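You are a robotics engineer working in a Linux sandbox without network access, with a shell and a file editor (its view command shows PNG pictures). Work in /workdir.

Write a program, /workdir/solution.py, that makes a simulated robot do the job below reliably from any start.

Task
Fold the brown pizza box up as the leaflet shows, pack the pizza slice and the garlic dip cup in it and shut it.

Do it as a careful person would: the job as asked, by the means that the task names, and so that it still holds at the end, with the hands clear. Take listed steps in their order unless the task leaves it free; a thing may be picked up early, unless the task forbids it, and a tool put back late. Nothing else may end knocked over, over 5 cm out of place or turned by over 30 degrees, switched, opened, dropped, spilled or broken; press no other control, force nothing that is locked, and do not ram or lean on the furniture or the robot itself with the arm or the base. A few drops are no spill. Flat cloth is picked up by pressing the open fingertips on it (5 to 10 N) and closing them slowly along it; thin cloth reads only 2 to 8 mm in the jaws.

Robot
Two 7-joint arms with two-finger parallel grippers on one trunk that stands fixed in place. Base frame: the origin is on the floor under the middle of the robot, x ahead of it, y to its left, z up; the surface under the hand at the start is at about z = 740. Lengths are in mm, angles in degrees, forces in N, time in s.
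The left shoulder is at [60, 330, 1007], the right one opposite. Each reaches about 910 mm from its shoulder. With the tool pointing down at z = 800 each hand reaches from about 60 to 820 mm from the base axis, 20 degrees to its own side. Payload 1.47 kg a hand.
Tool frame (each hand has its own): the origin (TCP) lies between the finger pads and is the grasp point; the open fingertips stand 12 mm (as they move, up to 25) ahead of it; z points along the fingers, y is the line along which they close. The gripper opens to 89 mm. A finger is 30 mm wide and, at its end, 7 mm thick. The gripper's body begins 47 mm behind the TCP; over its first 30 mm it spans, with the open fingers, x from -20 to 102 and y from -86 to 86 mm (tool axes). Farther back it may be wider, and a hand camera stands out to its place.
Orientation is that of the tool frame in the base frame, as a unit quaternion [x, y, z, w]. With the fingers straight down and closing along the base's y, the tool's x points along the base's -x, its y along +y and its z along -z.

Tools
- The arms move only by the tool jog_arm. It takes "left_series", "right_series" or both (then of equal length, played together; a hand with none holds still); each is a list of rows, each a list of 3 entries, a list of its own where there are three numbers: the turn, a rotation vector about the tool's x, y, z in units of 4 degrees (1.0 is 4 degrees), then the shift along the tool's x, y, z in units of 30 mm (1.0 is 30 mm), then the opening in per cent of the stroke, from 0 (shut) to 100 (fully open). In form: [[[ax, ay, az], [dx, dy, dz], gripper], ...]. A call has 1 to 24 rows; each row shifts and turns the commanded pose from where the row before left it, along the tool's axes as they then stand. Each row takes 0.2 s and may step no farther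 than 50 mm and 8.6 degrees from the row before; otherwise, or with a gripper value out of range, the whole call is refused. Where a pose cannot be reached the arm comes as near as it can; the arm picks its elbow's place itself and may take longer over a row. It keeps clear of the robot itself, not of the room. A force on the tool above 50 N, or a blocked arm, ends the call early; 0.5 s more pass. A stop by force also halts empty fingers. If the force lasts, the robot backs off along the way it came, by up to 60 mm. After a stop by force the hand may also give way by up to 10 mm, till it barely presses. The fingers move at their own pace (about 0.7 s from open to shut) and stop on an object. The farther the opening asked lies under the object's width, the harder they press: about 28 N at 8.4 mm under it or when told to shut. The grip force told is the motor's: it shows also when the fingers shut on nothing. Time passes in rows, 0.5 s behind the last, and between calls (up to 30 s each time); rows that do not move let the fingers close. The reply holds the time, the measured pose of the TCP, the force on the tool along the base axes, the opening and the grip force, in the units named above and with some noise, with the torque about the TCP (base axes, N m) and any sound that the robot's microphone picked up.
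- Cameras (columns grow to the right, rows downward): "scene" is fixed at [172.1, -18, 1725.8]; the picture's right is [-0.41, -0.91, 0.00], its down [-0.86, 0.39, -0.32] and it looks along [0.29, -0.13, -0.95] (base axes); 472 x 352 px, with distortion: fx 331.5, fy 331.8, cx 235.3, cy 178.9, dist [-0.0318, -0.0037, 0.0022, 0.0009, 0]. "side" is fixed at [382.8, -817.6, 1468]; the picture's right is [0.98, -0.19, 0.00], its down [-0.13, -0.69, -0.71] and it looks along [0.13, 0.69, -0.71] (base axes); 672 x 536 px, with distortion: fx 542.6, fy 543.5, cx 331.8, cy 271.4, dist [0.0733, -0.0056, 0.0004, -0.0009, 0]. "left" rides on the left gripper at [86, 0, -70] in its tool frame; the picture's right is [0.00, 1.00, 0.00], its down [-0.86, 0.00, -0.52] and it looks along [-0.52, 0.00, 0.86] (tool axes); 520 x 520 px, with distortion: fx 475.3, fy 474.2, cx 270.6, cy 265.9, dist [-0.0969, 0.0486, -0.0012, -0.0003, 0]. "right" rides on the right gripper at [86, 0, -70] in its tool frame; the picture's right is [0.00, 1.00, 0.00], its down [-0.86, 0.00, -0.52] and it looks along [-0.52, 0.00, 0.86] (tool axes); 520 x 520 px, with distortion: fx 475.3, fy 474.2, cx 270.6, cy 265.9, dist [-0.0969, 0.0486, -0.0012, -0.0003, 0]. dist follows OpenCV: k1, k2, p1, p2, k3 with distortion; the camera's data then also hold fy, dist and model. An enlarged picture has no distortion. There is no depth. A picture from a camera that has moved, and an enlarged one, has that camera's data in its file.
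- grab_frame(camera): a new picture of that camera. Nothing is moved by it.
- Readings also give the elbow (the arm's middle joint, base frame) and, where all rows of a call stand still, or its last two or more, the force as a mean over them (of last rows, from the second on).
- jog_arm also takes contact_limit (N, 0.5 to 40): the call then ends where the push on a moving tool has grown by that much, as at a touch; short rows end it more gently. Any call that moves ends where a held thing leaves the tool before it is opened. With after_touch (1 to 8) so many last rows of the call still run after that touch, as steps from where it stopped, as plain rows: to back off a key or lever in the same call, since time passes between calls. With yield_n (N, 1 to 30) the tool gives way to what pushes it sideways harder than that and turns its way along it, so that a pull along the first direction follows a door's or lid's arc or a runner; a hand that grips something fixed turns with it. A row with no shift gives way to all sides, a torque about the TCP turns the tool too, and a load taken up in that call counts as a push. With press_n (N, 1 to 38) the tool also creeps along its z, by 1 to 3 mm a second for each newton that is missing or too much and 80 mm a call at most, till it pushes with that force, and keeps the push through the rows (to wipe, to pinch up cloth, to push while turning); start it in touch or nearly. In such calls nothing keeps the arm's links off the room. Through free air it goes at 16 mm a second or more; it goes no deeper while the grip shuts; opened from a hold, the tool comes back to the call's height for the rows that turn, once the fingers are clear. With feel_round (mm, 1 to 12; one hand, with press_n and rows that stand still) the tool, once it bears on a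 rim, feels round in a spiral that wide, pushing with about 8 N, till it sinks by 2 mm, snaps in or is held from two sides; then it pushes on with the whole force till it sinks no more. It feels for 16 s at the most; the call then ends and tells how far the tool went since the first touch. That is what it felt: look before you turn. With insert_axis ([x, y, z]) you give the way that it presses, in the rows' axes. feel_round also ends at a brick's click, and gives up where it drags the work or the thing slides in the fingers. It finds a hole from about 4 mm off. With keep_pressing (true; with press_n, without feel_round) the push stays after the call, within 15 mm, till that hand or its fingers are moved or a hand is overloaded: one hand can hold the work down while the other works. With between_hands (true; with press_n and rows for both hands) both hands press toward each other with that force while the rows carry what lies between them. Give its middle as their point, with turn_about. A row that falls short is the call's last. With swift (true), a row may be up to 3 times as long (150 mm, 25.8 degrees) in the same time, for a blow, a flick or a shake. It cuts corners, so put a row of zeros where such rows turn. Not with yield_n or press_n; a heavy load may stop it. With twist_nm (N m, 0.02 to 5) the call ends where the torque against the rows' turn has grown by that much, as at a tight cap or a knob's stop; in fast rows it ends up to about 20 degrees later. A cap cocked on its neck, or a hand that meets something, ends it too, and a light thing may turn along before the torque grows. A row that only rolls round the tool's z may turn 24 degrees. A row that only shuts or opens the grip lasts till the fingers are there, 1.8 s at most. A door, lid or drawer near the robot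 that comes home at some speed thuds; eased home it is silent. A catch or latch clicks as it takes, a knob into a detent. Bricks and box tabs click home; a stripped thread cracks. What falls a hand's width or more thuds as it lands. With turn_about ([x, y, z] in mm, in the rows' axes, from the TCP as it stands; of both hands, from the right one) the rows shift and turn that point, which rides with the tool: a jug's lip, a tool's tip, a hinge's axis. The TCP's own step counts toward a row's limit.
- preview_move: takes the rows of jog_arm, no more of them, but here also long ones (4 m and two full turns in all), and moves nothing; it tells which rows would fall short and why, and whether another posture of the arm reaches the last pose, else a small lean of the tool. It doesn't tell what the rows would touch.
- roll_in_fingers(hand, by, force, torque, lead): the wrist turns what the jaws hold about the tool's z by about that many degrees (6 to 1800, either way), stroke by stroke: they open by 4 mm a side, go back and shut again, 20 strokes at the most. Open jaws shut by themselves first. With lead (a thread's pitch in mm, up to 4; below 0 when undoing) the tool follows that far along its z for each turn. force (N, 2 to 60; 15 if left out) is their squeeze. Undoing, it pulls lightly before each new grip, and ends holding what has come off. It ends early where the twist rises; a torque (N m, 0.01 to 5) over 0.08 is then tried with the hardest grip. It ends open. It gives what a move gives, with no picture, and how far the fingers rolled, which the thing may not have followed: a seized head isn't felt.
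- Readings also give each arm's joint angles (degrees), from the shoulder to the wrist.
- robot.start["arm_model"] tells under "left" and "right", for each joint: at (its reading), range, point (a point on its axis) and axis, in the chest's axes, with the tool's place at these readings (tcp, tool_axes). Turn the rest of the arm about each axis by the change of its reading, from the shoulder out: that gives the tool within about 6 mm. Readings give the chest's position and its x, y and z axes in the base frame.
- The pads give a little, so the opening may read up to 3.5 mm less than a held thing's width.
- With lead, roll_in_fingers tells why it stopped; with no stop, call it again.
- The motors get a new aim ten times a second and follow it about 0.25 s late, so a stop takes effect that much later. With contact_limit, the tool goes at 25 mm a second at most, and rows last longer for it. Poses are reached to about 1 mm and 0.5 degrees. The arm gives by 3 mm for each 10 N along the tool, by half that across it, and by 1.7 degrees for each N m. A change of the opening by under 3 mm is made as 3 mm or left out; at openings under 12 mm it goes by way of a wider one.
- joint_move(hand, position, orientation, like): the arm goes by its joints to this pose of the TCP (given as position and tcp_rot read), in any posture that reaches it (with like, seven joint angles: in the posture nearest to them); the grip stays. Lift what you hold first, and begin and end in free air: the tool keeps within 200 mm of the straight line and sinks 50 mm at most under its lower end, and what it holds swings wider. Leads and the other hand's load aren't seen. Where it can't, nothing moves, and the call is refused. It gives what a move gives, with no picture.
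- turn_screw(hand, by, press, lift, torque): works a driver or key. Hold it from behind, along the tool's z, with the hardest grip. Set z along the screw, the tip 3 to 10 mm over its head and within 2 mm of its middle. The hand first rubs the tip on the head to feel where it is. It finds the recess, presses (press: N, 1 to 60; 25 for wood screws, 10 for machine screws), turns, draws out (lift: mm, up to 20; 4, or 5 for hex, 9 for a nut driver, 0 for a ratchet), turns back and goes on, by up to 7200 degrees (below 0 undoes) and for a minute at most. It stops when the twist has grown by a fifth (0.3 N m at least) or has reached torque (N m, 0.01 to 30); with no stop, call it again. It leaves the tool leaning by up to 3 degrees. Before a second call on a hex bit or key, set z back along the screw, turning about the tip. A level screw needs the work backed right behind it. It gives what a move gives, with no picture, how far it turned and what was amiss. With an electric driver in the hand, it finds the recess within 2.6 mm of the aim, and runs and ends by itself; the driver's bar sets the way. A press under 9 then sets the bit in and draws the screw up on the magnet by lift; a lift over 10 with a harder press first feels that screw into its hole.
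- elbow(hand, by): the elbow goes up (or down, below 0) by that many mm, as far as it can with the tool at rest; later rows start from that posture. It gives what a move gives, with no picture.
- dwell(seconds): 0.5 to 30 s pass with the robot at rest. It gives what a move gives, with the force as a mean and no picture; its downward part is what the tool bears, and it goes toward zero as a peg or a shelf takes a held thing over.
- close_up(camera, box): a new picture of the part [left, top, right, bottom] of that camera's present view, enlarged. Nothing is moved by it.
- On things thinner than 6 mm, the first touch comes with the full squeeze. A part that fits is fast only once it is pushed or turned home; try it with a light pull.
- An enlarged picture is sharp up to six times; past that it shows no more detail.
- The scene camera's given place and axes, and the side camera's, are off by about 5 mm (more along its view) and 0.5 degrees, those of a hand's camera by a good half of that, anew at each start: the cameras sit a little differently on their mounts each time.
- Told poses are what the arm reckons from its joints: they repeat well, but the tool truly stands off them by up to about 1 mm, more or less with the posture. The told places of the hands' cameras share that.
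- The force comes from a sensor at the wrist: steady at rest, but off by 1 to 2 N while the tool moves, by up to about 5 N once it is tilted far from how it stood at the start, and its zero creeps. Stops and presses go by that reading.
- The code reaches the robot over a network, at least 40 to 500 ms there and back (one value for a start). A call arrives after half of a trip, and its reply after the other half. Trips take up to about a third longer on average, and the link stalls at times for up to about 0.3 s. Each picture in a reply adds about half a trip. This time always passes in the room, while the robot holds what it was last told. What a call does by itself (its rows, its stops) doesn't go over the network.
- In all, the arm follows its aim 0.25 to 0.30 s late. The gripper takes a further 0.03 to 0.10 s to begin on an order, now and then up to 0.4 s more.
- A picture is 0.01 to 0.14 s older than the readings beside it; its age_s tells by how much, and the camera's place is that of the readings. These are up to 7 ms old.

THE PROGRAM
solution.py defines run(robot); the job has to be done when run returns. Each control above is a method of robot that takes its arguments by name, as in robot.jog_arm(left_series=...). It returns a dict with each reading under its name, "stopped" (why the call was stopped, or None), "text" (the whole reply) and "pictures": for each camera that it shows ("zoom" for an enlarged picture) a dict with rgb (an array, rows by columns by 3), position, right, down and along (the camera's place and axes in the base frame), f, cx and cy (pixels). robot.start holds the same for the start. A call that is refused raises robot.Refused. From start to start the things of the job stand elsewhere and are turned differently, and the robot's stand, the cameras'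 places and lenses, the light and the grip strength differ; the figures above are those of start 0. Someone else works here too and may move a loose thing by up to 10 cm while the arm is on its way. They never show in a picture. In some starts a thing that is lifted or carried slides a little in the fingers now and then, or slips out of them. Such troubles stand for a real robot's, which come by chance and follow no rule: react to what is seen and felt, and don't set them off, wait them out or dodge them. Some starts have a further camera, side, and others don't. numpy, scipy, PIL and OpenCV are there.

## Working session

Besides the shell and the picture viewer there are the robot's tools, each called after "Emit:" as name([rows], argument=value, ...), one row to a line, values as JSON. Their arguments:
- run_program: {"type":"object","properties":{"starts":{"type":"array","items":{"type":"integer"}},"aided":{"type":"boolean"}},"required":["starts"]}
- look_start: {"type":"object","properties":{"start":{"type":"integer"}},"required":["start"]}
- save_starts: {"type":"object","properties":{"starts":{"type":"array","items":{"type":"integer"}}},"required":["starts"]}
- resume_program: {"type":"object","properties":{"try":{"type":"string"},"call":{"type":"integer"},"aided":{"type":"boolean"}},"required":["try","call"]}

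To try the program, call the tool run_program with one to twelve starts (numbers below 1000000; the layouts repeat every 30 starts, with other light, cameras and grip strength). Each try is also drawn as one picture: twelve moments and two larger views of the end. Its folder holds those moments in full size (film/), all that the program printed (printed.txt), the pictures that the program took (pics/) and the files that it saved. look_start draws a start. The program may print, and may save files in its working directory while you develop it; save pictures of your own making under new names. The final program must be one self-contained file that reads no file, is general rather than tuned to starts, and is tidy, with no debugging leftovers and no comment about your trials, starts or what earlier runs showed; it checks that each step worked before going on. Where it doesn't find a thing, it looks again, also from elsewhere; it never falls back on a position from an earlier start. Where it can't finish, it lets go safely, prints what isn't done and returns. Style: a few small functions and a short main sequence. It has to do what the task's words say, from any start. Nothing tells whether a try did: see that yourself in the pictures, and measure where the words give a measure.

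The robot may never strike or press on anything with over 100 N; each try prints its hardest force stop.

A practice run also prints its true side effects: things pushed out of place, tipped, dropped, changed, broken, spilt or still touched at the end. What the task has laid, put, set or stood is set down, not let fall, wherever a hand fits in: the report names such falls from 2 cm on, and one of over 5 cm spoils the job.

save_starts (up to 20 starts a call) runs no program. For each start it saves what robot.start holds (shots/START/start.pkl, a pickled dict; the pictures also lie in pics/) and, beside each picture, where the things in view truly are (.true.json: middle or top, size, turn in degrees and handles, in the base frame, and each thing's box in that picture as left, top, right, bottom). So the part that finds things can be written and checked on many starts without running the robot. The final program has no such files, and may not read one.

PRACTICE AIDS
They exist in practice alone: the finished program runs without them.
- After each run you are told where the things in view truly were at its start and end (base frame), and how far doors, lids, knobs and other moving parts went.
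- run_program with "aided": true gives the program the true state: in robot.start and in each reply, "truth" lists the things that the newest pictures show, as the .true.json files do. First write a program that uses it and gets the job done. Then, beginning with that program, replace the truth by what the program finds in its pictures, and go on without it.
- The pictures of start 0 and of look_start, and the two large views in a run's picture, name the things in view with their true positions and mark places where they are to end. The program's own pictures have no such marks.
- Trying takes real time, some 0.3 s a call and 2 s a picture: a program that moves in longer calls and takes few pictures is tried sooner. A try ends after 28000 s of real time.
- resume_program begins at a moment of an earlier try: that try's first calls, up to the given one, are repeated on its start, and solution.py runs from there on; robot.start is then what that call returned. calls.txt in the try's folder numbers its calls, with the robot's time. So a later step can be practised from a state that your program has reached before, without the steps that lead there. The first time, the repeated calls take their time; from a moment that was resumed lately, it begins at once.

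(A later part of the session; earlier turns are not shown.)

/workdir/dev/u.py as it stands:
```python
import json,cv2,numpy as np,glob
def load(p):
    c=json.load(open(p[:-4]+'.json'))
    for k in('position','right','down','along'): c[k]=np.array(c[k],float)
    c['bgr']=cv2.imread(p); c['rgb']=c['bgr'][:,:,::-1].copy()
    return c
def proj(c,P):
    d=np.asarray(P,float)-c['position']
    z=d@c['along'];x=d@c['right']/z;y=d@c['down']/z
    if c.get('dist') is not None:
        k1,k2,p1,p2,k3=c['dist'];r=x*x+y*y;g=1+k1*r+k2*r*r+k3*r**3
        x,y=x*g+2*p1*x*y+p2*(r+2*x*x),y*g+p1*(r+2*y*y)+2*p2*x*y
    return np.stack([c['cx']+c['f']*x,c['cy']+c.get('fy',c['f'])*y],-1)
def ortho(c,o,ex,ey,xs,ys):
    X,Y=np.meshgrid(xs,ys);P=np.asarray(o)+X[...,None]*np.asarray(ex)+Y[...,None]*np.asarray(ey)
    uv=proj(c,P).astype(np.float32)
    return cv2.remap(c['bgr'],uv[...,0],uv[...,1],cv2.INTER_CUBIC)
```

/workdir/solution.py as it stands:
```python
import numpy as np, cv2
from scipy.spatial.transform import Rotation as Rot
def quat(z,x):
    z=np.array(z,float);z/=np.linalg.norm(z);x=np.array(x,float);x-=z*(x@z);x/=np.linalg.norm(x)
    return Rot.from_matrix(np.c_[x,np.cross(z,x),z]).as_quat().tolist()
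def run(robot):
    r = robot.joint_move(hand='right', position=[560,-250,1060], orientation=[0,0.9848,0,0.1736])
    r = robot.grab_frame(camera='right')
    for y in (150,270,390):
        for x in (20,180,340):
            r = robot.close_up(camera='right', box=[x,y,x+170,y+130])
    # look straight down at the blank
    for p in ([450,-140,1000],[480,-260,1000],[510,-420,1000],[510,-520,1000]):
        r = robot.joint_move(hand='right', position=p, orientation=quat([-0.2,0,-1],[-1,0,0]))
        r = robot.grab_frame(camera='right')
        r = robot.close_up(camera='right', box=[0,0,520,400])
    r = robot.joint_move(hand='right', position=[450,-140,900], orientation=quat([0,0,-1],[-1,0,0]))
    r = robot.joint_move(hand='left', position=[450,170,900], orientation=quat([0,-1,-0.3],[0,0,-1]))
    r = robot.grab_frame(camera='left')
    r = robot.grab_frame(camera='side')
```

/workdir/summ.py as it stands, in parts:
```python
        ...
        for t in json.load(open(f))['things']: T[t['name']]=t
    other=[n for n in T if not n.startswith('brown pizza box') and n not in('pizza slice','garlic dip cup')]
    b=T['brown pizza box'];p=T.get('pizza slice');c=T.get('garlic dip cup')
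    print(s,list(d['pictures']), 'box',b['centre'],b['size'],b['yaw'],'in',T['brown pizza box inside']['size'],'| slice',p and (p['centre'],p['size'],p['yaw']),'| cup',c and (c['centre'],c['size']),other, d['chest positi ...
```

View /workdir/pics/leaf.png

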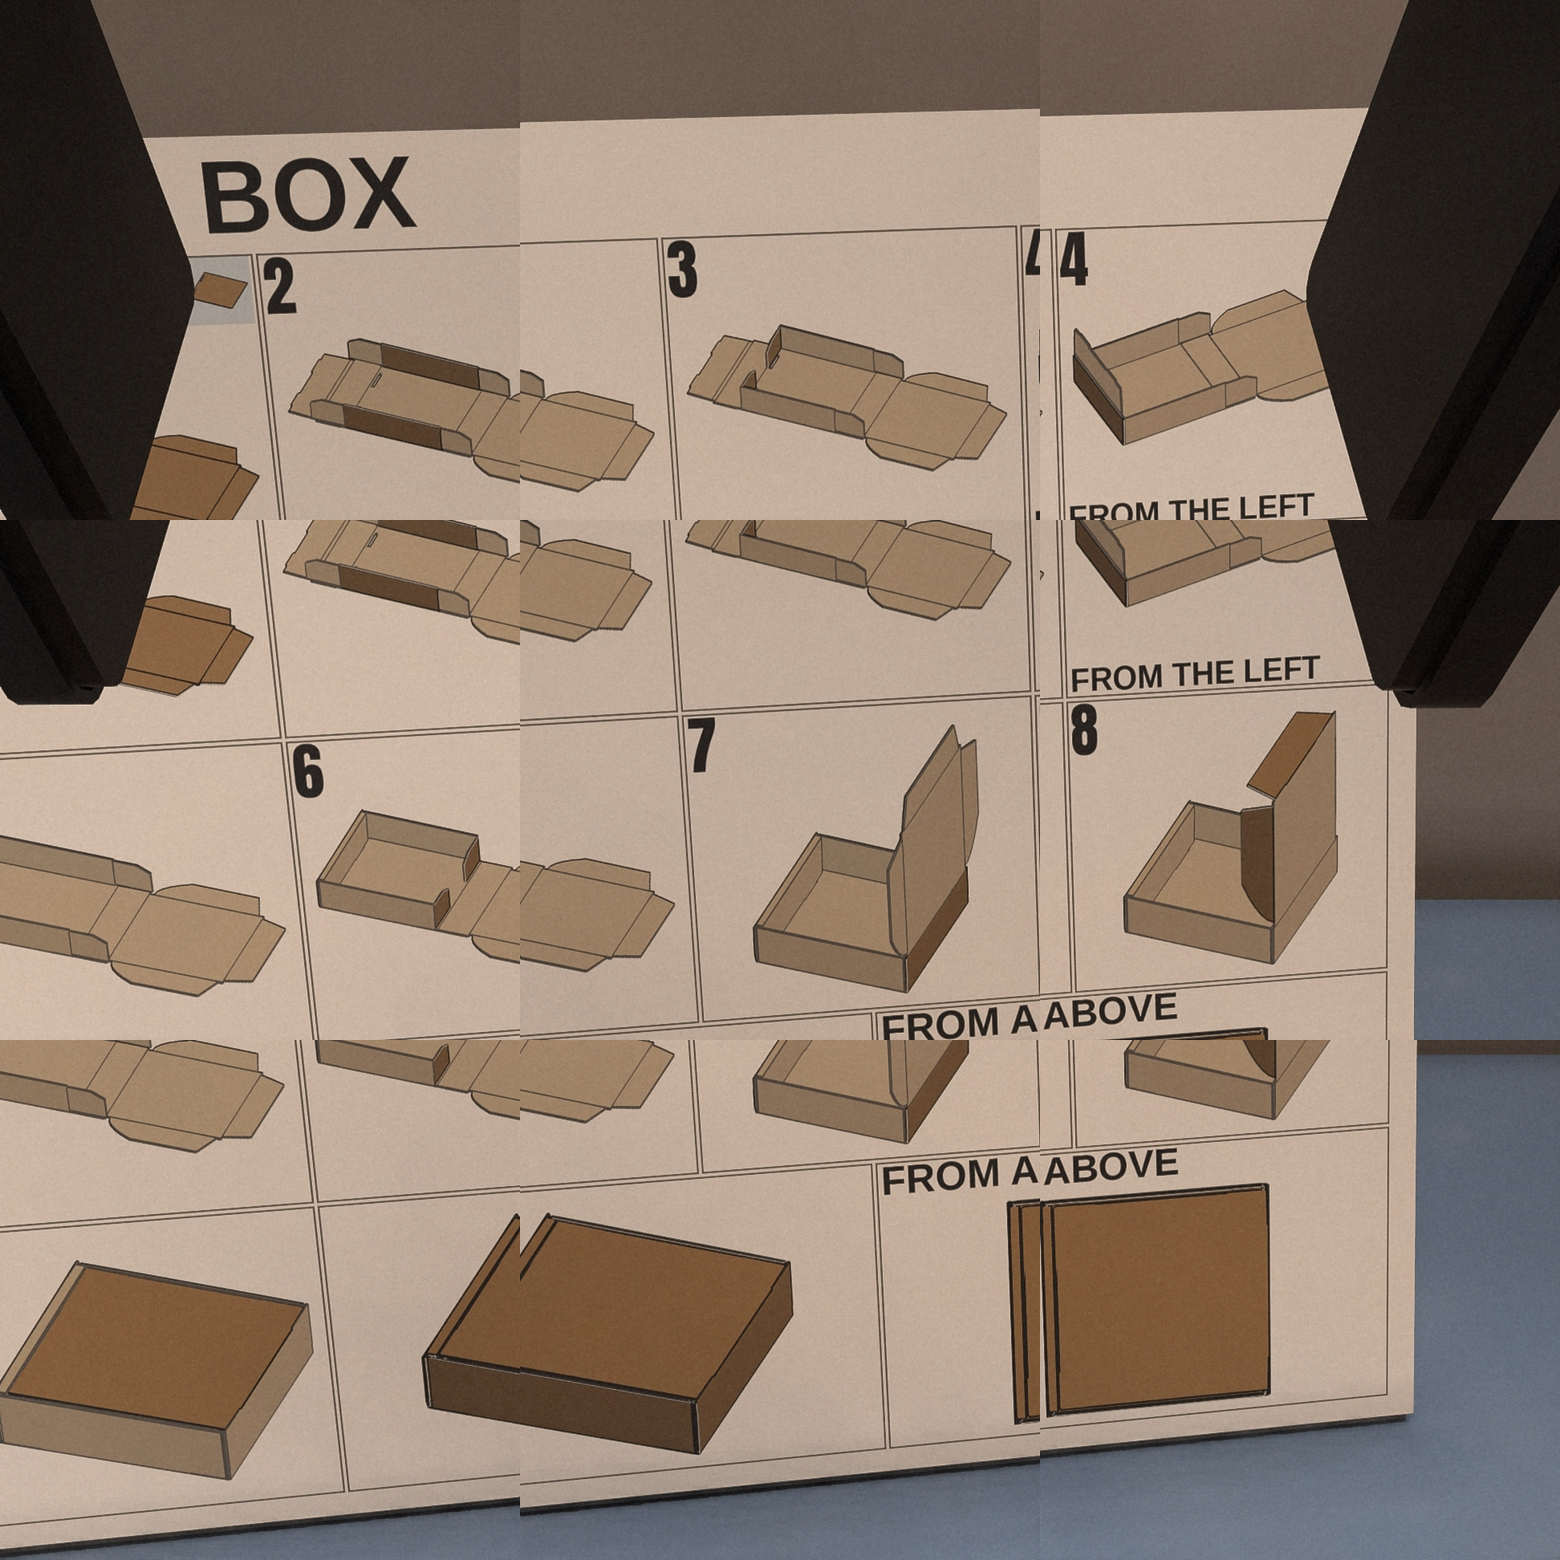

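```bash
cd /workdir; python3 - <<'E'
import sys;sys.path.insert(0,'/workdir/dev')
from u import *
d='/workdir/runs/004_start3/pics/'
a=np.radians(12);ex=np.array([np.cos(a),np.sin(a),0]);ey=np.array([-np.sin(a),np.cos(a),0])
xs=np.arange(-380,220,1/3);ys=np.arange(160,-160,-1/3)
acc=0;w=0
out=np.zeros((len(ys),len(xs),3),np.uint8)
for n,(lo,hi) in zip((14,18,21,24),((40,220),(-100,40),(-240,-100),(-380,-240))):
    c=load(d+f'{n:03d}_zoom.png')
    o=ortho(c,[522,-240,743],ey,ex,xs,ys)
    m=(xs>=lo)&(xs<hi); out[:,m]=o[:,m]
out=cv2.convertScaleAbs(out,alpha=1.3)
for x in range(-380,220,20):
    u=int((x+380)*3);cv2.line(out,(u,0),(u,12),(255,255,255));cv2.putText(out,str(x),(u-12,26),0,0.4,(255,255,255))
for y in range(-160,160,20):
    v=int((160-y)*3);cv2.line(out,(0,v),(12,v),(255,255,255));cv2.putText(out,str(y),(14,v+4),0,0.4,(255,255,255))
cv2.imwrite('/workdir/pics/blank.png',out)
cv2.imwrite('/workdir/pics/g.png',np.hstack([cv2.imread(d+'028_left.png'),cv2.imread(d+'029_side.png')[:520]]))
E
```

```text
(no output)
```

View /workdir/pics/blank.png

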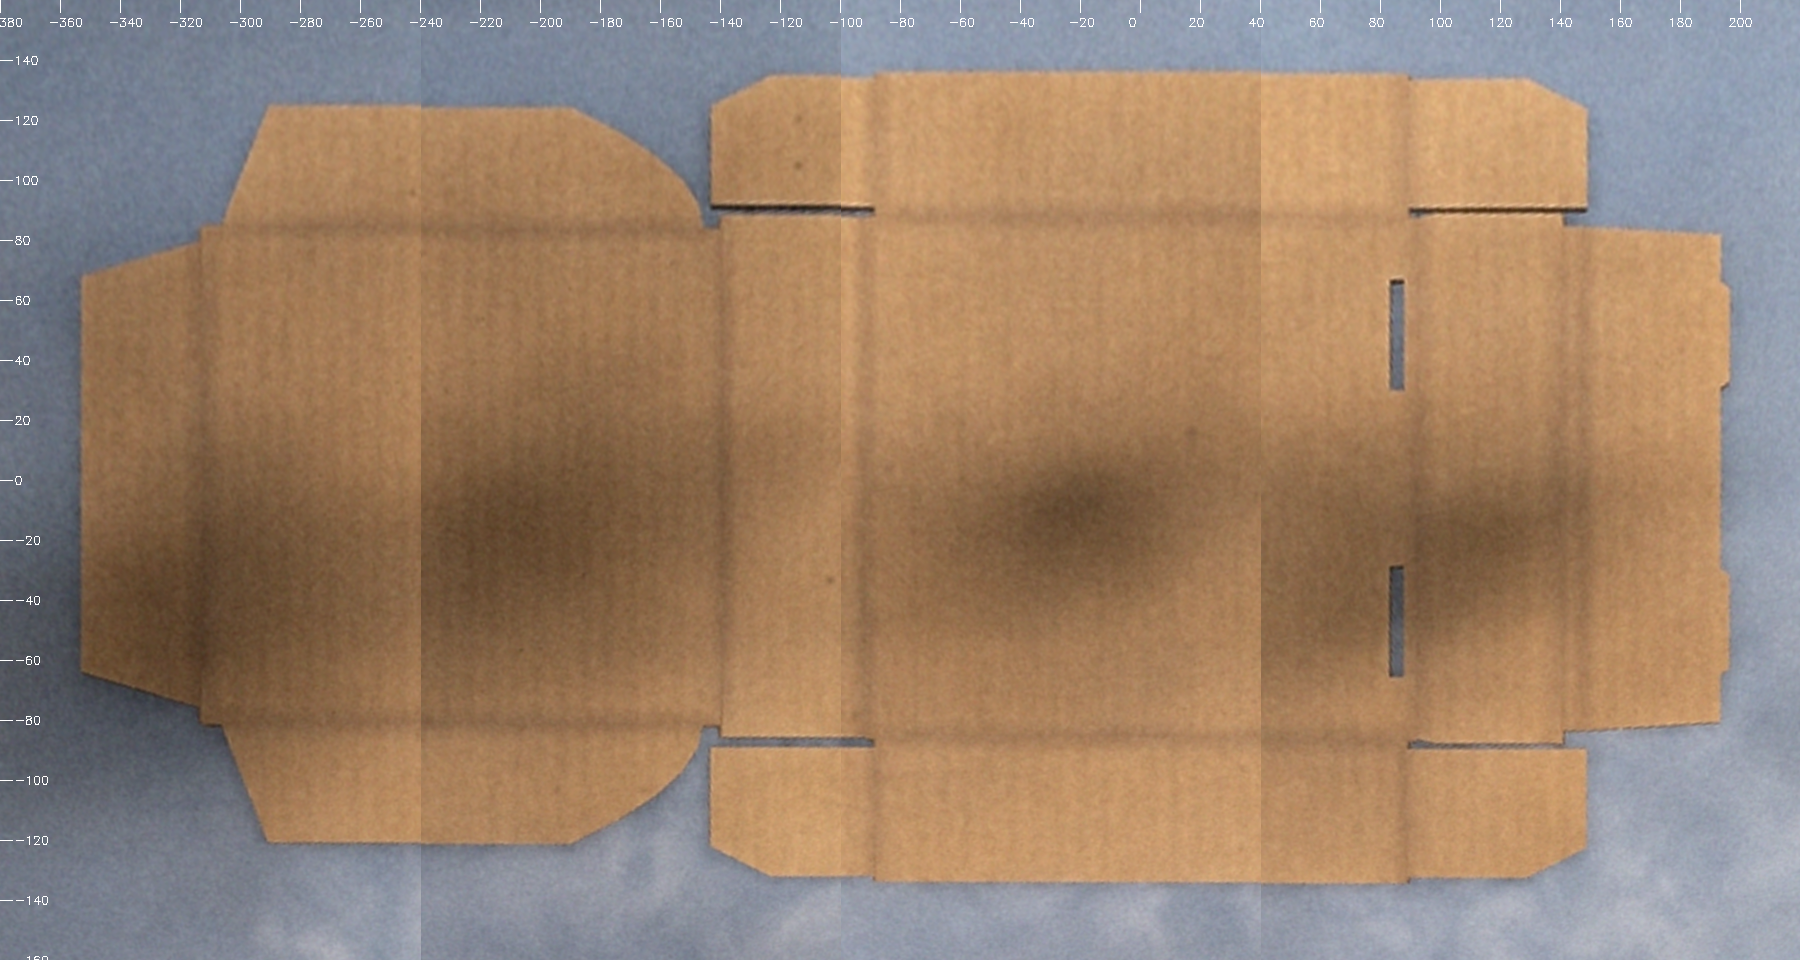

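View /workdir/pics/g.png

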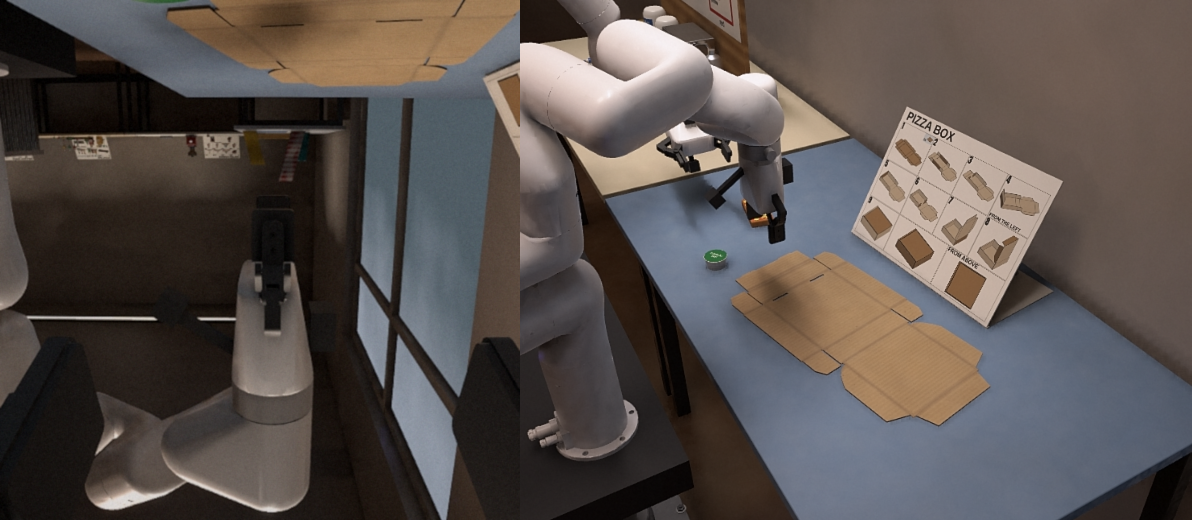

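```bash
cd /workdir; cat > dev/lib.py <<'E'
import numpy as np, cv2
from scipy.spatial.transform import Rotation as Rot
np.set_printoptions(precision=1,suppress=True,linewidth=200)
A=lambda *a: np.array(a,float)
def unit(v): v=np.asarray(v,float); return v/np.linalg.norm(v)
def axes(z,x):
    z=unit(z); x=unit(np.asarray(x,float)-z*(np.asarray(x,float)@z)); return np.c_[x,np.cross(z,x),z]
def rot(axis,deg): return Rot.from_rotvec(unit(axis)*np.radians(deg)).as_matrix()
def pose(p,R=np.eye(3)):
    T=np.eye(4); T[:3,:3]=R; T[:3,3]=p; return T
def about(point,axis,deg):
    R=rot(axis,deg); return pose(np.asarray(point,float)-R@np.asarray(point,float),R)
def shift(*d): return pose(A(*d))
inv=np.linalg.inv
def between(T0,T1,t):
    w=Rot.from_matrix(T0[:3,:3].T@T1[:3,:3]).as_rotvec()
    return pose(T0[:3,3]+t*(T1[:3,3]-T0[:3,3]),T0[:3,:3]@Rot.from_rotvec(w*t).as_matrix())
def gap(T0,T1):
    return np.linalg.norm(T1[:3,3]-T0[:3,3]),np.degrees(Rot.from_matrix(T0[:3,:3].T@T1[:3,:3]).magnitude())
class Bot:
    def __init__(s,robot):
        s.robot=robot; s.r=robot.start; s.B=np.eye(4); s.things={}
        s.cmd={h:s.meas(h) for h in('left','right')}
        s.grip={h:float(np.clip(s.r[h+'_grip_width']/.888,0,100)) for h in('left','right')}
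        s.note(s.r)
    def note(s,r):
        s.r=r
        t=r.get('truth') or []
        if isinstance(t,dict): t=t.get('things',[])
        for x in t: s.things[x['name'].replace('brown pizza box ','')]=x
        s.fresh=[x['name'].replace('brown pizza box ','') for x in t]
        return r
    def meas(s,h): return pose(s.r[h+'_position'],Rot.from_quat(s.r[h+'_tcp_rot']).as_matrix())
    def local(s,h): return inv(s.B)@s.cmd[h]
    def mlocal(s,h): return inv(s.B)@s.meas(h)
    def force(s,h): return s.B[:3,:3].T@np.array(s.r[h+'_wrist_force'])
    def true_box(s):
        b=s.things['brown pizza box']; s.B=pose([b['centre'][0],b['centre'][1],740],rot([0,0,1],b['yaw']-180)); return s.B
    def move(s,step=30,turn=7,grip=None,**kw):
        ways={h:kw.pop(h) for h in('left','right') if h in kw}
        ways={h:([w] if isinstance(w,np.ndarray) and w.ndim==2 else list(w)) for h,w in ways.items()}
        grip=grip if isinstance(grip,dict) else ({h:grip for h in ways} if grip is not None else {})
        cur={h:s.cmd[h] for h in ways}; rows={h:[] for h in ways}; poses={h:[] for h in ways}
        for k in range(max(map(len,ways.values()))):
            aim={h:s.B@w[min(k,len(w)-1)] for h,w in ways.items()}
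            n=max(1,*[int(np.ceil(max(gap(cur[h],aim[h])[0]/step,gap(cur[h],aim[h])[1]/turn)-1e-6)) for h in ways])
            for h in ways:
                T0=cur[h]
                g=grip.get(h,s.grip[h]); g=g[min(k,len(g)-1)] if isinstance(g,(list,np.ndarray)) else g
                for i in range(1,n+1):
                    T=between(T0,aim[h],i/n); D=inv(cur[h])@T
                    rows[h].append([(np.degrees(Rot.from_matrix(D[:3,:3]).as_rotvec())/4).tolist(),(D[:3,3]/30).tolist(),float(g)])
                    cur[h]=T; poses[h].append(T)
        N=len(next(iter(rows.values())))
        for i in range(0,N,24):
            r=s.note(s.robot.jog_arm(**{h+'_series':rows[h][i:i+24] for h in ways},**kw))
            for h in ways:
                s.cmd[h]=poses[h][i:i+24][-1]; s.grip[h]=rows[h][i:i+24][-1][2]
                if r['stopped'] or 'press_n' in kw or 'yield_n' in kw: s.cmd[h]=s.meas(h)
            if r['stopped']:
                print('   stopped:',r['stopped']); break
        return r
    def jump(s,h,T,like=None):
        T=s.B@T; kw={} if like is None else {'like':list(like)}
        r=s.note(s.robot.joint_move(hand=h,position=T[:3,3].tolist(),orientation=Rot.from_matrix(T[:3,:3]).as_quat().tolist(),**kw))
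        s.cmd[h]=s.meas(h); return r
    def set_grip(s,h,g,n=1): return s.move(**{h:[s.local(h)]*n},grip=g)
    def show(s,tag='',hands=('left','right')):
        o=f"{tag:14s}"
        for h in hands:
            e=inv(s.B)@np.r_[s.meas(h)[:3,3]-s.cmd[h][:3,3],0]
            o+=f" {h[0].upper()} p{s.mlocal(h)[:3,3]} e{e[:3]} a{gap(s.meas(h),s.cmd[h])[1]:.1f} F{s.force(h)} g{s.r[h+'_grip_width']:.1f}"
        snd=[l for l in s.r['text'].split('\n') if 'sound' in l or 'heard' in l or 'short' in l]
        print(o,*snd)
    def state(s,tag='',cam=None):
        if cam: s.note({**s.r,**s.robot.grab_frame(camera=cam)})
        ab={'right side':'Rs','left side':'Ls','right front ear':'Rfe','left front ear':'Lfe','front wall':'fw','wall top':'wt','inner wall':'iw','right back ear':'Rbe','left back ear':'Lbe','back wall':'bw','lid':'lid','right lid wing':'Rw','left lid wing':'Lw'}
        o=' '.join(f"{ab.get(n,n)}={s.things[n]['now']:.0f}" for n in list(ab)+[n for n in s.fresh if n not in ab] if n in s.fresh and 'now' in s.things[n] and abs(s.things[n]['now'])>0.5)
        b=s.things.get('brown pizza box'); c=inv(s.B)@np.r_[b['centre'],1]
        yaw=(b['yaw']-180-np.degrees(np.arctan2(s.B[1,0],s.B[0,0]))+180)%360-180
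        print(f"{tag:14s} t={s.r['time_s']} box{c[:3]} yaw{yaw:.0f} tilt{b['tilt']} {'' if 'brown pizza box' in s.fresh else '(stale)'} | {o}")
    def snap(s,cam,name,centre=(0,0,20),size=200):
        c=s.robot.start['pictures'].get(cam) if 'pictures' in s.robot.start else None
        if c is None or cam in('left','right'): c=s.note({**s.r,**s.robot.grab_frame(camera=cam)})['pictures'][cam]
        if cam in('scene','side'):
            d=(s.B@np.r_[centre,1])[:3]-c['position']; z=d@c['along']; u=c['cx']+c['f']*(d@c['right'])/z; v=c['cy']+c['f']*(d@c['down'])/z; w=size*c['f']/z
            H,W=c['rgb'].shape[:2]
            c=s.note({**s.r,**s.robot.close_up(camera=cam,box=[int(max(0,u-w)),int(max(0,v-.8*w)),int(min(W,u+w)),int(min(H,v+.8*w))])})['pictures']['zoom']
        cv2.imwrite(f'snap_{name}.png',c['rgb'][:,:,::-1])
        s.state(name)
E
cat > dev/e1.py <<'E'
def run(robot):
    b=Bot(robot); print(type(robot.start['truth'])); b.true_box()
    D=axes([0,0,-1],[-1,0,0])
    b.move(left=pose([0,260,200],D),right=pose([-170,0,150],D),grip={'left':100,'right':0}); b.show('above')
    # fingertip length on the table
    for g in (0,25,50,75,100):
        b.move(right=pose([-170,0,32],D),grip=g); b.set_grip('right',g,3)
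        b.move(right=pose([-170,0,5],D),step=2,contact_limit=3); b.show(f'touch g{g}',['right'])
        if g==0:
            print(b.r['text'])
            b.set_grip('right',g,3); b.show('still',['right'])
            b.move(right=shift(0,0,-2)@b.local('right')); b.show('-2',['right'])
            b.set_grip('right',g,3); b.show('still',['right'])
            b.move(right=shift(0,0,-2)@b.local('right')); b.show('-2',['right'])
            b.set_grip('right',g,3); b.show('still',['right'])
            b.move(right=shift(0,0,4)@b.local('right')); b.show('+4',['right'])
        b.move(right=shift(0,0,20)@b.local('right'))
    R1=axes([0,0,-1],[0,-1,0])
    b.move(right=pose([-170,0,60],R1),grip=0); b.show('turned')
    Rl=axes([-.25,-.3,-1],[1,0,0])
    Rl=axes([-.25,-.3,-1],[0,1,0])
    b.move(left=pose([-20,30,60],Rl),grip=0); b.show('L above')
    b.move(left=pose([-20,30,10],Rl),step=3,contact_limit=3); b.show('L touch')
    b.move(left=[b.local('left')]*4,press_n=20,keep_pressing=True); b.show('L press')
    b.move(right=pose([-150,0,10],R1),step=3,contact_limit=2); b.show('R touch')
    b.move(right=shift(0,0,1)@b.local('right')); b.show('R up')
    b.move(right=shift(20,0,0)@b.local('right'),step=2,contact_limit=3); b.show('R edge')
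    b.snap('side','edge')
    b.move(right=shift(0.5,0,0)@b.local('right')); b.show('R edge')
    T0=b.local('right')
    for a in (5,10,15,20,30,40,50,60,70,80,90):
        b.move(right=shift(48.5*(1-np.cos(np.radians(a))),0,48.5*np.sin(np.radians(min(a,30))))@T0,step=3); b.show(f'a{a}'); b.state()
    b.snap('side','up')
    b.move(right=shift(-50,0,0)@b.local('right'),step=5); b.show('back'); b.snap('side','rel')
E
cat > mk.sh <<'E'
#!/bin/bash
cd /workdir; cat dev/lib.py "$@" > solution.py; python3 -m py_compile solution.py
E
chmod +x mk.sh; ./mk.sh dev/e1.py
```

```text
(no output)
```

Emit:
run_program(starts=[1], aided=true)

```text
start 1: the program ran to its end; ended at 82 s after 50 calls; force stops 0; side effects: lunch box is still touched; picture: runs/005_start1/film.png
truly, at the start (base frame, mm): brown pizza box middle [450.0, -114.0, 741.0], turned 177.0 degrees; pizza slice middle [629.0, 47.0, 750.0], turned 40.0 degrees; brown pizza box inside top [449.0, -116.0, 743.0], turned 177.0 degrees; garlic dip cup middle [530.0, 166.0, 752.0], turned -55.0 degrees; brown pizza box back wall middle [443.0, -229.0, 741.0], turned to -0.0 degrees (shut 90.0, open 0.0); brown pizza box inner wall middle [459.0, 56.0, 741.0], turned to 0.0 degrees (shut 90.0, open 0.0); brown pizza box right side middle [339.0, -108.0, 741.0], turned to 0.0 degrees (shut 90.0, open 0.0); brown pizza box right back ear middle [333.0, -223.0, 741.0], turned to 0.0 degrees (shut 90.0, open 0.0); brown pizza box wall top middle [457.0, 29.0, 741.0], turned to -0.0 degrees (shut 90.0, open 0.0); brown pizza box left side middle [560.0, -120.0, 741.0], turned to 0.0 degrees (shut 90.0, open 0.0); brown pizza box left back ear middle [554.0, -235.0, 741.0], turned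 to 0.0 degrees (shut 90.0, open 0.0); brown pizza box front wall middle [456.0, 2.0, 741.0], turned to -0.0 degrees (shut 90.0, open 0.0); brown pizza box right front ear middle [345.0, 9.0, 741.0], turned to -0.0 degrees (shut 90.0, open 0.0); brown pizza box lid middle [437.0, -340.0, 741.0], turned to 0.0 degrees (shut 90.0, open 0.0); brown pizza box right lid wing middle [337.0, -338.0, 741.0], turned to 0.0 degrees (shut 90.0, open 0.0); brown pizza box left front ear middle [566.0, -2.0, 741.0], turned to -0.0 degrees (shut 90.0, open 0.0)
truly, at the end (base frame, mm): brown pizza box middle [450.0, -117.0, 741.0], turned 177.0 degrees; pizza slice middle [629.0, 47.0, 750.0], turned 40.0 degrees; brown pizza box inside top [450.0, -118.0, 743.0], turned 177.0 degrees; garlic dip cup middle [530.0, 166.0, 752.0], turned -55.0 degrees; brown pizza box front wall middle [456.0, -1.0, 741.0], turned to 0.0 degrees (shut 90.0, open 0.0); brown pizza box right side middle [339.0, -111.0, 741.0], turned to 0.0 degrees (shut 90.0, open 0.0); brown pizza box wall top middle [457.0, 26.0, 742.0], turned to -0.0 degrees (shut 90.0, open 0.0); brown pizza box inner wall middle [459.0, 53.0, 742.0], turned to -0.0 degrees (shut 90.0, open 0.0); brown pizza box right front ear middle [346.0, 7.0, 742.0], turned to 0.0 degrees (shut 90.0, open 0.0); brown pizza box right back ear middle [333.0, -226.0, 742.0], turned to 0.0 degrees (shut 90.0, open 0.0); brown pizza box left front ear middle [566.0, -5.0, 742.0], turned to 0.0 degrees (shut 90.0, open 0.0); brown pizza box left side middle [560.0, -122.0, 742.0], turned to 0.0 degrees (shut 90.0, open 0.0); brown pizza box back wall middle [444.0, -232.0, 741.0], turned to 0.0 degrees (shut 90.0, open 0.0); brown pizza box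 left back ear middle [554.0, -237.0, 742.0], turned to 0.0 degrees (shut 90.0, open 0.0); brown pizza box right lid wing middle [337.0, -340.0, 742.0], turned to 0.0 degrees (shut 90.0, open 0.0); brown pizza box lid middle [438.0, -342.0, 742.0], turned to -0.0 degrees (shut 90.0, open 0.0)
truly, parts that move: brown pizza box back wall turns from 90 (shut) to 0 (open) degrees: -0 at the start, -0 to -0 on the way, 0 at the end; brown pizza box inner wall turns from 90 (shut) to 0 (open) degrees: 0 at the start, 0 to 0 on the way, -0 at the end; brown pizza box right side turns from 90 (shut) to 0 (open) degrees: 0 at the start, 0 to 0 on the way, 0 at the end; brown pizza box right back ear turns from 90 (shut) to 0 (open) degrees: 0 at the start, 0 to 0 on the way, 0 at the end; brown pizza box wall top turns from 90 (shut) to 0 (open) degrees: -0 at the start, -0 to -0 on the way, -0 at the end; brown pizza box left side turns from 90 (shut) to 0 (open) degrees: 0 at the start, 0 to 0 on the way, 0 at the end; brown pizza box left back ear turns from 90 (shut) to 0 (open) degrees: 0 at the start, 0 to 0 on the way, 0 at the end; brown pizza box front wall turns from 90 (shut) to 0 (open) degrees: -0 at the start, -0 to -0 on the way, 0 at the end
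  -0.4 -0.1] a0.0 F[ 0.6  5.2 18.6] g0.0 R p[-138.3    0.4   33.7] e[ 0.1 -0.5 -1.1] a0.2 F[ 0.  -0.1 -0.1] g0.0
               t=66.6 box[ 0.1 -2.   1. ] yaw0 tilt0  | 
a15            L p[-15.6  65.1  28.6] e[ 0.  -0.4 -0.1] a0.0 F[ 0.5  5.2 18.7] g0.0 R p[-138.     0.2   37.4] e[-0.5 -0.7 -1.6] a0.2 F[-0.1 -0.1 -0.1] g0.0
               t=67.9 box[ 0.1 -2.   1. ] yaw0 tilt0  | 
a20            L p[-15.6  65.1  28.7] e[ 0.  -0.4  0. ] a0.0 F[ 0.5  4.8 18.7] g0.0 R p[-136.2    0.1   41.3] e[ 0.  -0.8 -1.7] a0.2 F[-0.   0.1 -0.2] g0.0
               t=69.1 box[ 0.1 -2.   1. ] yaw0 tilt0  | 
a30            L p[-15.6  65.   28.6] e[ 0.  -0.5 -0.1] a0.0 F[ 0.8  5.  18.5] g0.0 R p[-132.7    0.1   49.2] e[-0.  -0.8 -1.4] a0.2 F[-0.1 -0.2 -0.2] g0.0
               t=70.5 box[ 0.1 -2.   1. ] yaw0 tilt0  | 
a40            L p[-15.6  65.   28.7] e[ 0.  -0.5  0. ] a0.0 F[ 0.8  4.7 18.7] g0.0 R p[-128.     0.7   49.5] e[-0.2 -0.2 -1.1] a0.2 F[-0.2 -0.  -0.1] g0.0
               t=71.8 box[ 0.1 -2.   1. ] yaw0 tilt0  | 
a50            L p[-15.6  65.   28.7] e[ 0.  -0.5  0. ] a0.0 F[ 0.6  4.8 18.5] g0.0 R p[-122.4    0.3   49.3] e[-0.6 -0.6 -1.4] a0.2 F[-0.2 -0.  -0.1] g0.0
               t=73.0 box[ 0.1 -2.   1. ] yaw0 tilt0  | 
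a60            L p[-15.5  64.8  28.7] e[ 0.1 -0.7  0. ] a0.0 F[ 0.8  4.6 18.6] g0.0 R p[-115.4    0.1   49.6] e[-0.5 -0.8 -1. ] a0.2 F[-0.1 -0.  -0.1] g0.0
               t=74.4 box[ 0.1 -2.   1. ] yaw0 tilt0  | 
a70            L p[-15.5  64.8  28.7] e[ 0.1 -0.7  0. ] a0.0 F[ 0.9  4.6 18.6] g0.0 R p[-107.5   -0.1   48.7] e[-0.3 -1.  -1.9] a0.2 F[ 0.  -0.2 -0.1] g0.0
               t=75.8 box[ 0.1 -2.   1. ] yaw0 tilt0  | 
a80            L p[-15.5  64.8  28.7] e[ 0.1 -0.7  0. ] a0.0 F[ 1.   4.5 18.4] g0.0 R p[-99.5  -0.   48.7] e[-0.5 -0.9 -1.9] a0.2 F[ 0.2  0.  -0.1] g0.0
               t=77.2 box[ 0.1 -2.   1. ] yaw0 tilt0  | 
a90            L p[-15.6  64.7  28.7] e[ 0.  -0.8  0. ] a0.1 F[ 0.7  4.2 18.6] g0.0 R p[-96.5  -0.8  47.7] e[-5.9 -1.6 -2.9] a0.7 F[ 0.1 -0.1 -0.2] g0.0 right hand out of reach, approached as far as the arm can: row 2 (row 2: joint 7 at its end (1 is at the shoulder); short by 3.0 mm and 1.0 degrees)
               t=78.5 box[ 0.1 -2.   1. ] yaw0 tilt0  | 
up             t=78.5 box[ 0.1 -2.   1. ] yaw0 tilt0  | 
back           L p[-15.6  64.7  28.7] e[ 0.  -0.8  0. ] a0.1 F[ 0.7  4.1 18.4] g0.0 R p[-146.6   -0.4   48.8] e[-5.9 -1.3 -1.9] a0.8 F[ 0.1  0.1 -0.2] g0.0
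rel            t=81.8 box[ 0.2 -3.   1. ] yaw0 tilt0  |
```

```bash
cd /workdir; d=$(ls -d runs/* | tail -1); ls $d; cat $d/printed.txt
```

```text
calls.txt
film
film.png
pics
printed.txt
snap_edge.png
snap_rel.png
snap_up.png
solution.py
<class 'list'>
above          L p[  0.1 259.9 199.6] e[ 0.1 -0.1 -0.4] a0.4 F[-0.3 -0.  -0.1] g88.8 R p[-170.3   -0.5  149.8] e[-0.3 -0.5 -0.2] a0.2 F[ 0.2 -0.1  0.1] g0.0
   stopped: stopped in row 6 (right hand): the force on the tool changed by as much as was asked; the commanded pose now lies on the row's line, as far along as the tool got
touch g0       R p[-169.9    0.5   24.3] e[0. 0. 0.] a0.0 F[0.  0.  0.2] g0.0
time_s: 7.4
left_position: [463.7, 145.5, 939.9]
left_tcp_rot: [0.024, 1.0, 0.002, -0.001]
left_wrist_force: [-0.2, 0.1, 0.0]
left_torque: [-0.01, -0.04, 0.0]
left_grip_width: 88.8
left_grip_force: 0.1
left_joint angles: [39.4, -3.1, -14.6, 125.0, -1.1, 58.2, -157.3]
left_elbow: [95.1, 318.0, 1302.1]
right_position: [280.4, -104.6, 764.3]
right_tcp_rot: [0.025, 1.0, 0.0, -0.001]
right_wrist_force: [0.0, 0.0, 0.2]
right_torque: [-0.02, -0.02, 0.0]
right_grip_width: 0.0
right_grip_force: 22.9
right_joint angles: [91.2, -2.9, -46.9, 160.5, -5.8, 21.6, -127.4]
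right_elbow: [98.0, -308.0, 1301.2]
right joints allow a turn about the tool's z of: [300.0, -50.0]
chest position: [-0.0, 0.1, 1007.1]
chest axes: [[1.0, 0.0, 0.0], [0.0, 1.0, 0.0], [0.0, 0.0, 1.0]]
stopped in row 6 (right hand): the force on the tool changed by as much as was asked; the commanded pose now lies on the row's line, as far along as the tool got
still          R p[-169.9    0.5   24.3] e[-0. -0.  0.] a0.0 F[0.1 0.2 0.2] g0.0
-2             R p[-169.9    0.6   24.2] e[-0.   0.1  1.9] a0.1 F[-2.4 -2.8  8.4] g0.0
still          R p[-169.9    0.6   24.2] e[-0.   0.1  1.9] a0.1 F[-2.6 -2.7  8.5] g0.0
-2             R p[-169.9    0.6   24.2] e[-0.   0.1  3.9] a0.2 F[-5.3 -6.1 18. ] g0.0
still          R p[-169.9    0.6   24.2] e[-0.   0.1  3.9] a0.2 F[-5.4 -6.1 18. ] g0.0
+4             R p[-170.1   -0.5   24.3] e[-0.2 -1.   0. ] a0.0 F[-0.3  0.3  0.6] g0.0
   stopped: stopped in row 6 (right hand): the force on the tool changed by as much as was asked; the commanded pose now lies on the row's line, as far along as the tool got
touch g25      R p[-169.8   -0.1   25.2] e[0. 0. 0.] a0.0 F[ 0.1 -0.3  0.3] g22.1
   stopped: stopped in row 7 (right hand): the force on the tool changed by as much as was asked; the commanded pose now lies on the row's line, as far along as the tool got
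touch g50      R p[-170.1    0.3   23.7] e[0. 0. 0.] a0.0 F[ 0.4 -0.1  0.2] g43.9
   stopped: stopped in row 9 (right hand): the force on the tool changed by as much as was asked; the commanded pose now lies on the row's line, as far along as the tool got
touch g75      R p[-169.8   -1.1   19.4] e[0. 0. 0.] a0.0 F[ 0.  -0.7  1. ] g66.7
   stopped: stopped in row 12 (right hand): the force on the tool changed by as much as was asked; the commanded pose now lies on the row's line, as far along as the tool got
touch g100     R p[-170.2    0.3   12.5] e[0. 0. 0.] a0.0 F[-0.1 -0.1  0. ] g88.8
turned         L p[  0.1 259.8 199.8] e[ 0.1 -0.2 -0.2] a0.3 F[ 0.1  0.3 -0.1] g88.8 R p[-170.3    0.9   59.1] e[-0.3  0.9 -0.9] a0.2 F[ 0.5  0.6 -0.2] g0.0
L above        L p[-16.8  62.1  78.4] e[ 3.2 32.1 18.4] a12.7 F[0.2 0.  0. ] g0.0 R p[-170.5    0.6   59.6] e[-0.5  0.6 -0.4] a0.3 F[ 0.1 -0.1 -0.2] g0.0 left hand out of reach, approached as far as the arm can: row 12 (row 12: joint 7 at its end (1 is at the shoulder); short by 17.0 mm and 6.0 degrees)
L touch        L p[-14.9  70.5  37.1] e[ 5.1 40.5 27.1] a14.5 F[0.2 0.2 0.2] g0.0 R p[-170.5    0.5   59.6] e[-0.5  0.5 -0.4] a0.3 F[ 0.1 -0.2 -0.2] g0.0
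L press        L p[-15.6  65.5  28.7] e[0. 0. 0.] a0.0 F[-1.   6.8 17.9] g0.0 R p[-170.5    0.7   59.9] e[-0.5  0.7 -0.1] a0.3 F[ 0.1 -0.2 -0.3] g0.0
   stopped: stopped in row 15 (right hand): the force on the tool changed by as much as was asked; the commanded pose now lies on the row's line, as far along as the tool got
R touch        L p[-15.6  65.3  28.6] e[ 0.  -0.2 -0.1] a0.0 F[ 0.5  5.7 18.8] g0.0 R p[-156.3    0.4   24.2] e[0. 0. 0.] a0.0 F[0.2 0.  0.2] g0.0
R up           L p[-15.6  65.3  28.6] e[ 0.  -0.2 -0.1] a0.0 F[ 0.7  5.5 18.7] g0.0 R p[-156.7    0.2   25.5] e[-0.4 -0.2  0.3] a0.0 F[0.2 0.2 0. ] g0.0
   stopped: stopped in row 10 (right hand): the force on the tool changed by as much as was asked; the commanded pose now lies on the row's line, as far along as the tool got
R edge         L p[-15.6  65.2  28.6] e[ 0.  -0.3 -0.1] a0.0 F[ 0.6  5.4 18.7] g0.0 R p[-139.6    0.9   26.4] e[0. 0. 0.] a0.0 F[-0.2 -0.8  3.5] g0.0
edge           t=62.7 box[ 0.1 -2.   1. ] yaw0 tilt0  | 
R edge         L p[-15.6  65.2  28.6] e[ 0.  -0.3 -0.1] a0.0 F[ 0.5  5.3 18.6] g0.0 R p[-139.6    0.9   26.4] e[-0.5 -0.   0. ] a0.0 F[-0.1 -0.8  3.2] g0.0
a5             L p[-15.6  65.2  28.6] e[ 0.  -0.3 -0.1] a0.0 F[ 0.7  5.3 18.6] g0.0 R p[-138.6    0.5   28.9] e[ 0.3 -0.3 -1.7] a0.2 F[ 0.1 -0.1 -0.1] g0.0
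               t=65.4 box[ 0.1 -2.   1. ] yaw0 tilt0  | 
a10            L p[-15.6  65.1  28.6] e[ 0.  -0.4 -0.1] a0.0 F[ 0.6  5.2 18.6] g0.0 R p[-138.3    0.4   33.7] e[ 0.1 -0.5 -1.1] a0.2 F[ 0.  -0.1 -0.1] g0.0
               t=66.6 box[ 0.1 -2.   1. ] yaw0 tilt0  | 
a15            L p[-15.6  65.1  28.6] e[ 0.  -0.4 -0.1] a0.0 F[ 0.5  5.2 18.7] g0.0 R p[-138.     0.2   37.4] e[-0.5 -0.7 -1.6] a0.2 F[-0.1 -0.1 -0.1] g0.0
               t=67.9 box[ 0.1 -2.   1. ] yaw0 tilt0  | 
a20            L p[-15.6  65.1  28.7] e[ 0.  -0.4  0. ] a0.0 F[ 0.5  4.8 18.7] g0.0 R p[-136.2    0.1   41.3] e[ 0.  -0.8 -1.7] a0.2 F[-0.   0.1 -0.2] g0.0
               t=69.1 box[ 0.1 -2.   1. ] yaw0 tilt0  | 
a30            L p[-15.6  65.   28.6] e[ 0.  -0.5 -0.1] a0.0 F[ 0.8  5.  18.5] g0.0 R p[-132.7    0.1   49.2] e[-0.  -0.8 -1.4] a0.2 F[-0.1 -0.2 -0.2] g0.0
               t=70.5 box[ 0.1 -2.   1. ] yaw0 tilt0  | 
a40            L p[-15.6  65.   28.7] e[ 0.  -0.5  0. ] a0.0 F[ 0.8  4.7 18.7] g0.0 R p[-128.     0.7   49.5] e[-0.2 -0.2 -1.1] a0.2 F[-0.2 -0.  -0.1] g0.0
               t=71.8 box[ 0.1 -2.   1. ] yaw0 tilt0  | 
a50            L p[-15.6  65.   28.7] e[ 0.  -0.5  0. ] a0.0 F[ 0.6  4.8 18.5] g0.0 R p[-122.4    0.3   49.3] e[-0.6 -0.6 -1.4] a0.2 F[-0.2 -0.  -0.1] g0.0
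               t=73.0 box[ 0.1 -2.   1. ] yaw0 tilt0  | 
a60            L p[-15.5  64.8  28.7] e[ 0.1 -0.7  0. ] a0.0 F[ 0.8  4.6 18.6] g0.0 R p[-115.4    0.1   49.6] e[-0.5 -0.8 -1. ] a0.2 F[-0.1 -0.  -0.1] g0.0
               t=74.4 box[ 0.1 -2.   1. ] yaw0 tilt0  | 
a70            L p[-15.5  64.8  28.7] e[ 0.1 -0.7  0. ] a0.0 F[ 0.9  4.6 18.6] g0.0 R p[-107.5   -0.1   48.7] e[-0.3 -1.  -1.9] a0.2 F[ 0.  -0.2 -0.1] g0.0
               t=75.8 box[ 0.1 -2.   1. ] yaw0 tilt0  | 
a80            L p[-15.5  64.8  28.7] e[ 0.1 -0.7  0. ] a0.0 F[ 1.   4.5 18.4] g0.0 R p[-99.5  -0.   48.7] e[-0.5 -0.9 -1.9] a0.2 F[ 0.2  0.  -0.1] g0.0
               t=77.2 box[ 0.1 -2.   1. ] yaw0 tilt0  | 
a90            L p[-15.6  64.7  28.7] e[ 0.  -0.8  0. ] a0.1 F[ 0.7  4.2 18.6] g0.0 R p[-96.5  -0.8  47.7] e[-5.9 -1.6 -2.9] a0.7 F[ 0.1 -0.1 -0.2] g0.0 right hand out of reach, approached as far as the arm can: row 2 (row 2: joint 7 at its end (1 is at the shoulder); short by 3.0 mm and 1.0 degrees)
               t=78.5 box[ 0.1 -2.   1. ] yaw0 tilt0  | 
up             t=78.5 box[ 0.1 -2.   1. ] yaw0 tilt0  | 
back           L p[-15.6  64.7  28.7] e[ 0.  -0.8  0. ] a0.1 F[ 0.7  4.1 18.4] g0.0 R p[-146.6   -0.4   48.8] e[-5.9 -1.3 -1.9] a0.8 F[ 0.1  0.1 -0.2] g0.0
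rel            t=81.8 box[ 0.2 -3.   1. ] yaw0 tilt0  | 
```

```bash
cd /workdir; python3 - <<'E'
s=open('dev/lib.py').read()
s=s.replace("A=lambda","_log=open('log.txt','w')\ndef print(*a): _log.write(' '.join(map(str,a))+'\\n'); _log.flush()\nA=lambda",1)
open('dev/lib.py','w').write(s)
E
cat > lg.sh <<'E'
#!/bin/bash
cd /workdir; d=$(ls -d runs/* | tail -${1:-1} | head -1); echo $d; cat $d/log.txt | sed 's/the force on the tool changed by as much as was asked; the commanded pose now.*/contact/' | cut -c1-330
E
chmod +x lg.sh
cat > dev/mont.py <<'E'
import sys,glob,cv2,numpy as np,os
d=sorted(glob.glob('/workdir/runs/*'))[-1]
args=sys.argv[1:]
if args and args[0].startswith('runs/'): d='/workdir/'+args.pop(0)
W=int(os.environ.get('W',480)); C=int(os.environ.get('C',3))
fs=[f'{d}/snap_{a}.png' if not a.endswith('.png') else f'{d}/{a}' for a in args] if args else sorted(glob.glob(d+'/snap_*.png'))
ims=[]
for f in fs:
    i=cv2.imread(f); i=cv2.resize(i,(W,int(W*i.shape[0]/i.shape[1])),interpolation=cv2.INTER_AREA)
    i=(255*(i/255.)**0.75).astype(np.uint8)
    cv2.putText(i,os.path.basename(f)[:-4].replace('snap_',''),(4,16),0,0.55,(0,255,255),1); ims.append(i)
H=max(i.shape[0] for i in ims); ims=[np.pad(i,((0,H-i.shape[0]),(0,0),(0,0))) for i in ims]
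C=min(C,len(ims))
while len(ims)%C: ims.append(np.zeros_like(ims[0]))
cv2.imwrite('/workdir/pics/m.png',np.vstack([np.hstack(ims[k:k+C]) for k in range(0,len(ims),C)]))
E
cat > dev/e2.py <<'E'
def run(robot):
    b=Bot(robot)
    # left camera looks horizontally along -y at the right gripper
    Rc=axes([0,-1,0],[0,0,1])@rot([0,1,0],31.2)
    cam=A(450,230,950); TL=pose(cam-Rc@A(86,0,-70),Rc)
    b.jump('right',pose([450,-180,1000],axes([0,0,-1],[-1,0,0])))
    b.jump('left',TL)
    import json
    k=0
    for name,x,g in (('a',[-1,0,0],0),('b',[-1,0,0],100),('c',[0,1,0],100),('d',[0,1,0],0),('e',[0,1,0],30)):
        b.move(right=pose([450,-100 ,900],axes([0,0,-1],x)),grip=g); b.set_grip('right',g,3)
        b.note(robot.grab_frame(camera='left'))
        b.note(robot.close_up(camera='left',box=[170,250,370,450]))
        print(name,b.meas('right').round(4).tolist())
E
./mk.sh dev/e2.py
```

```text
(no output)
```

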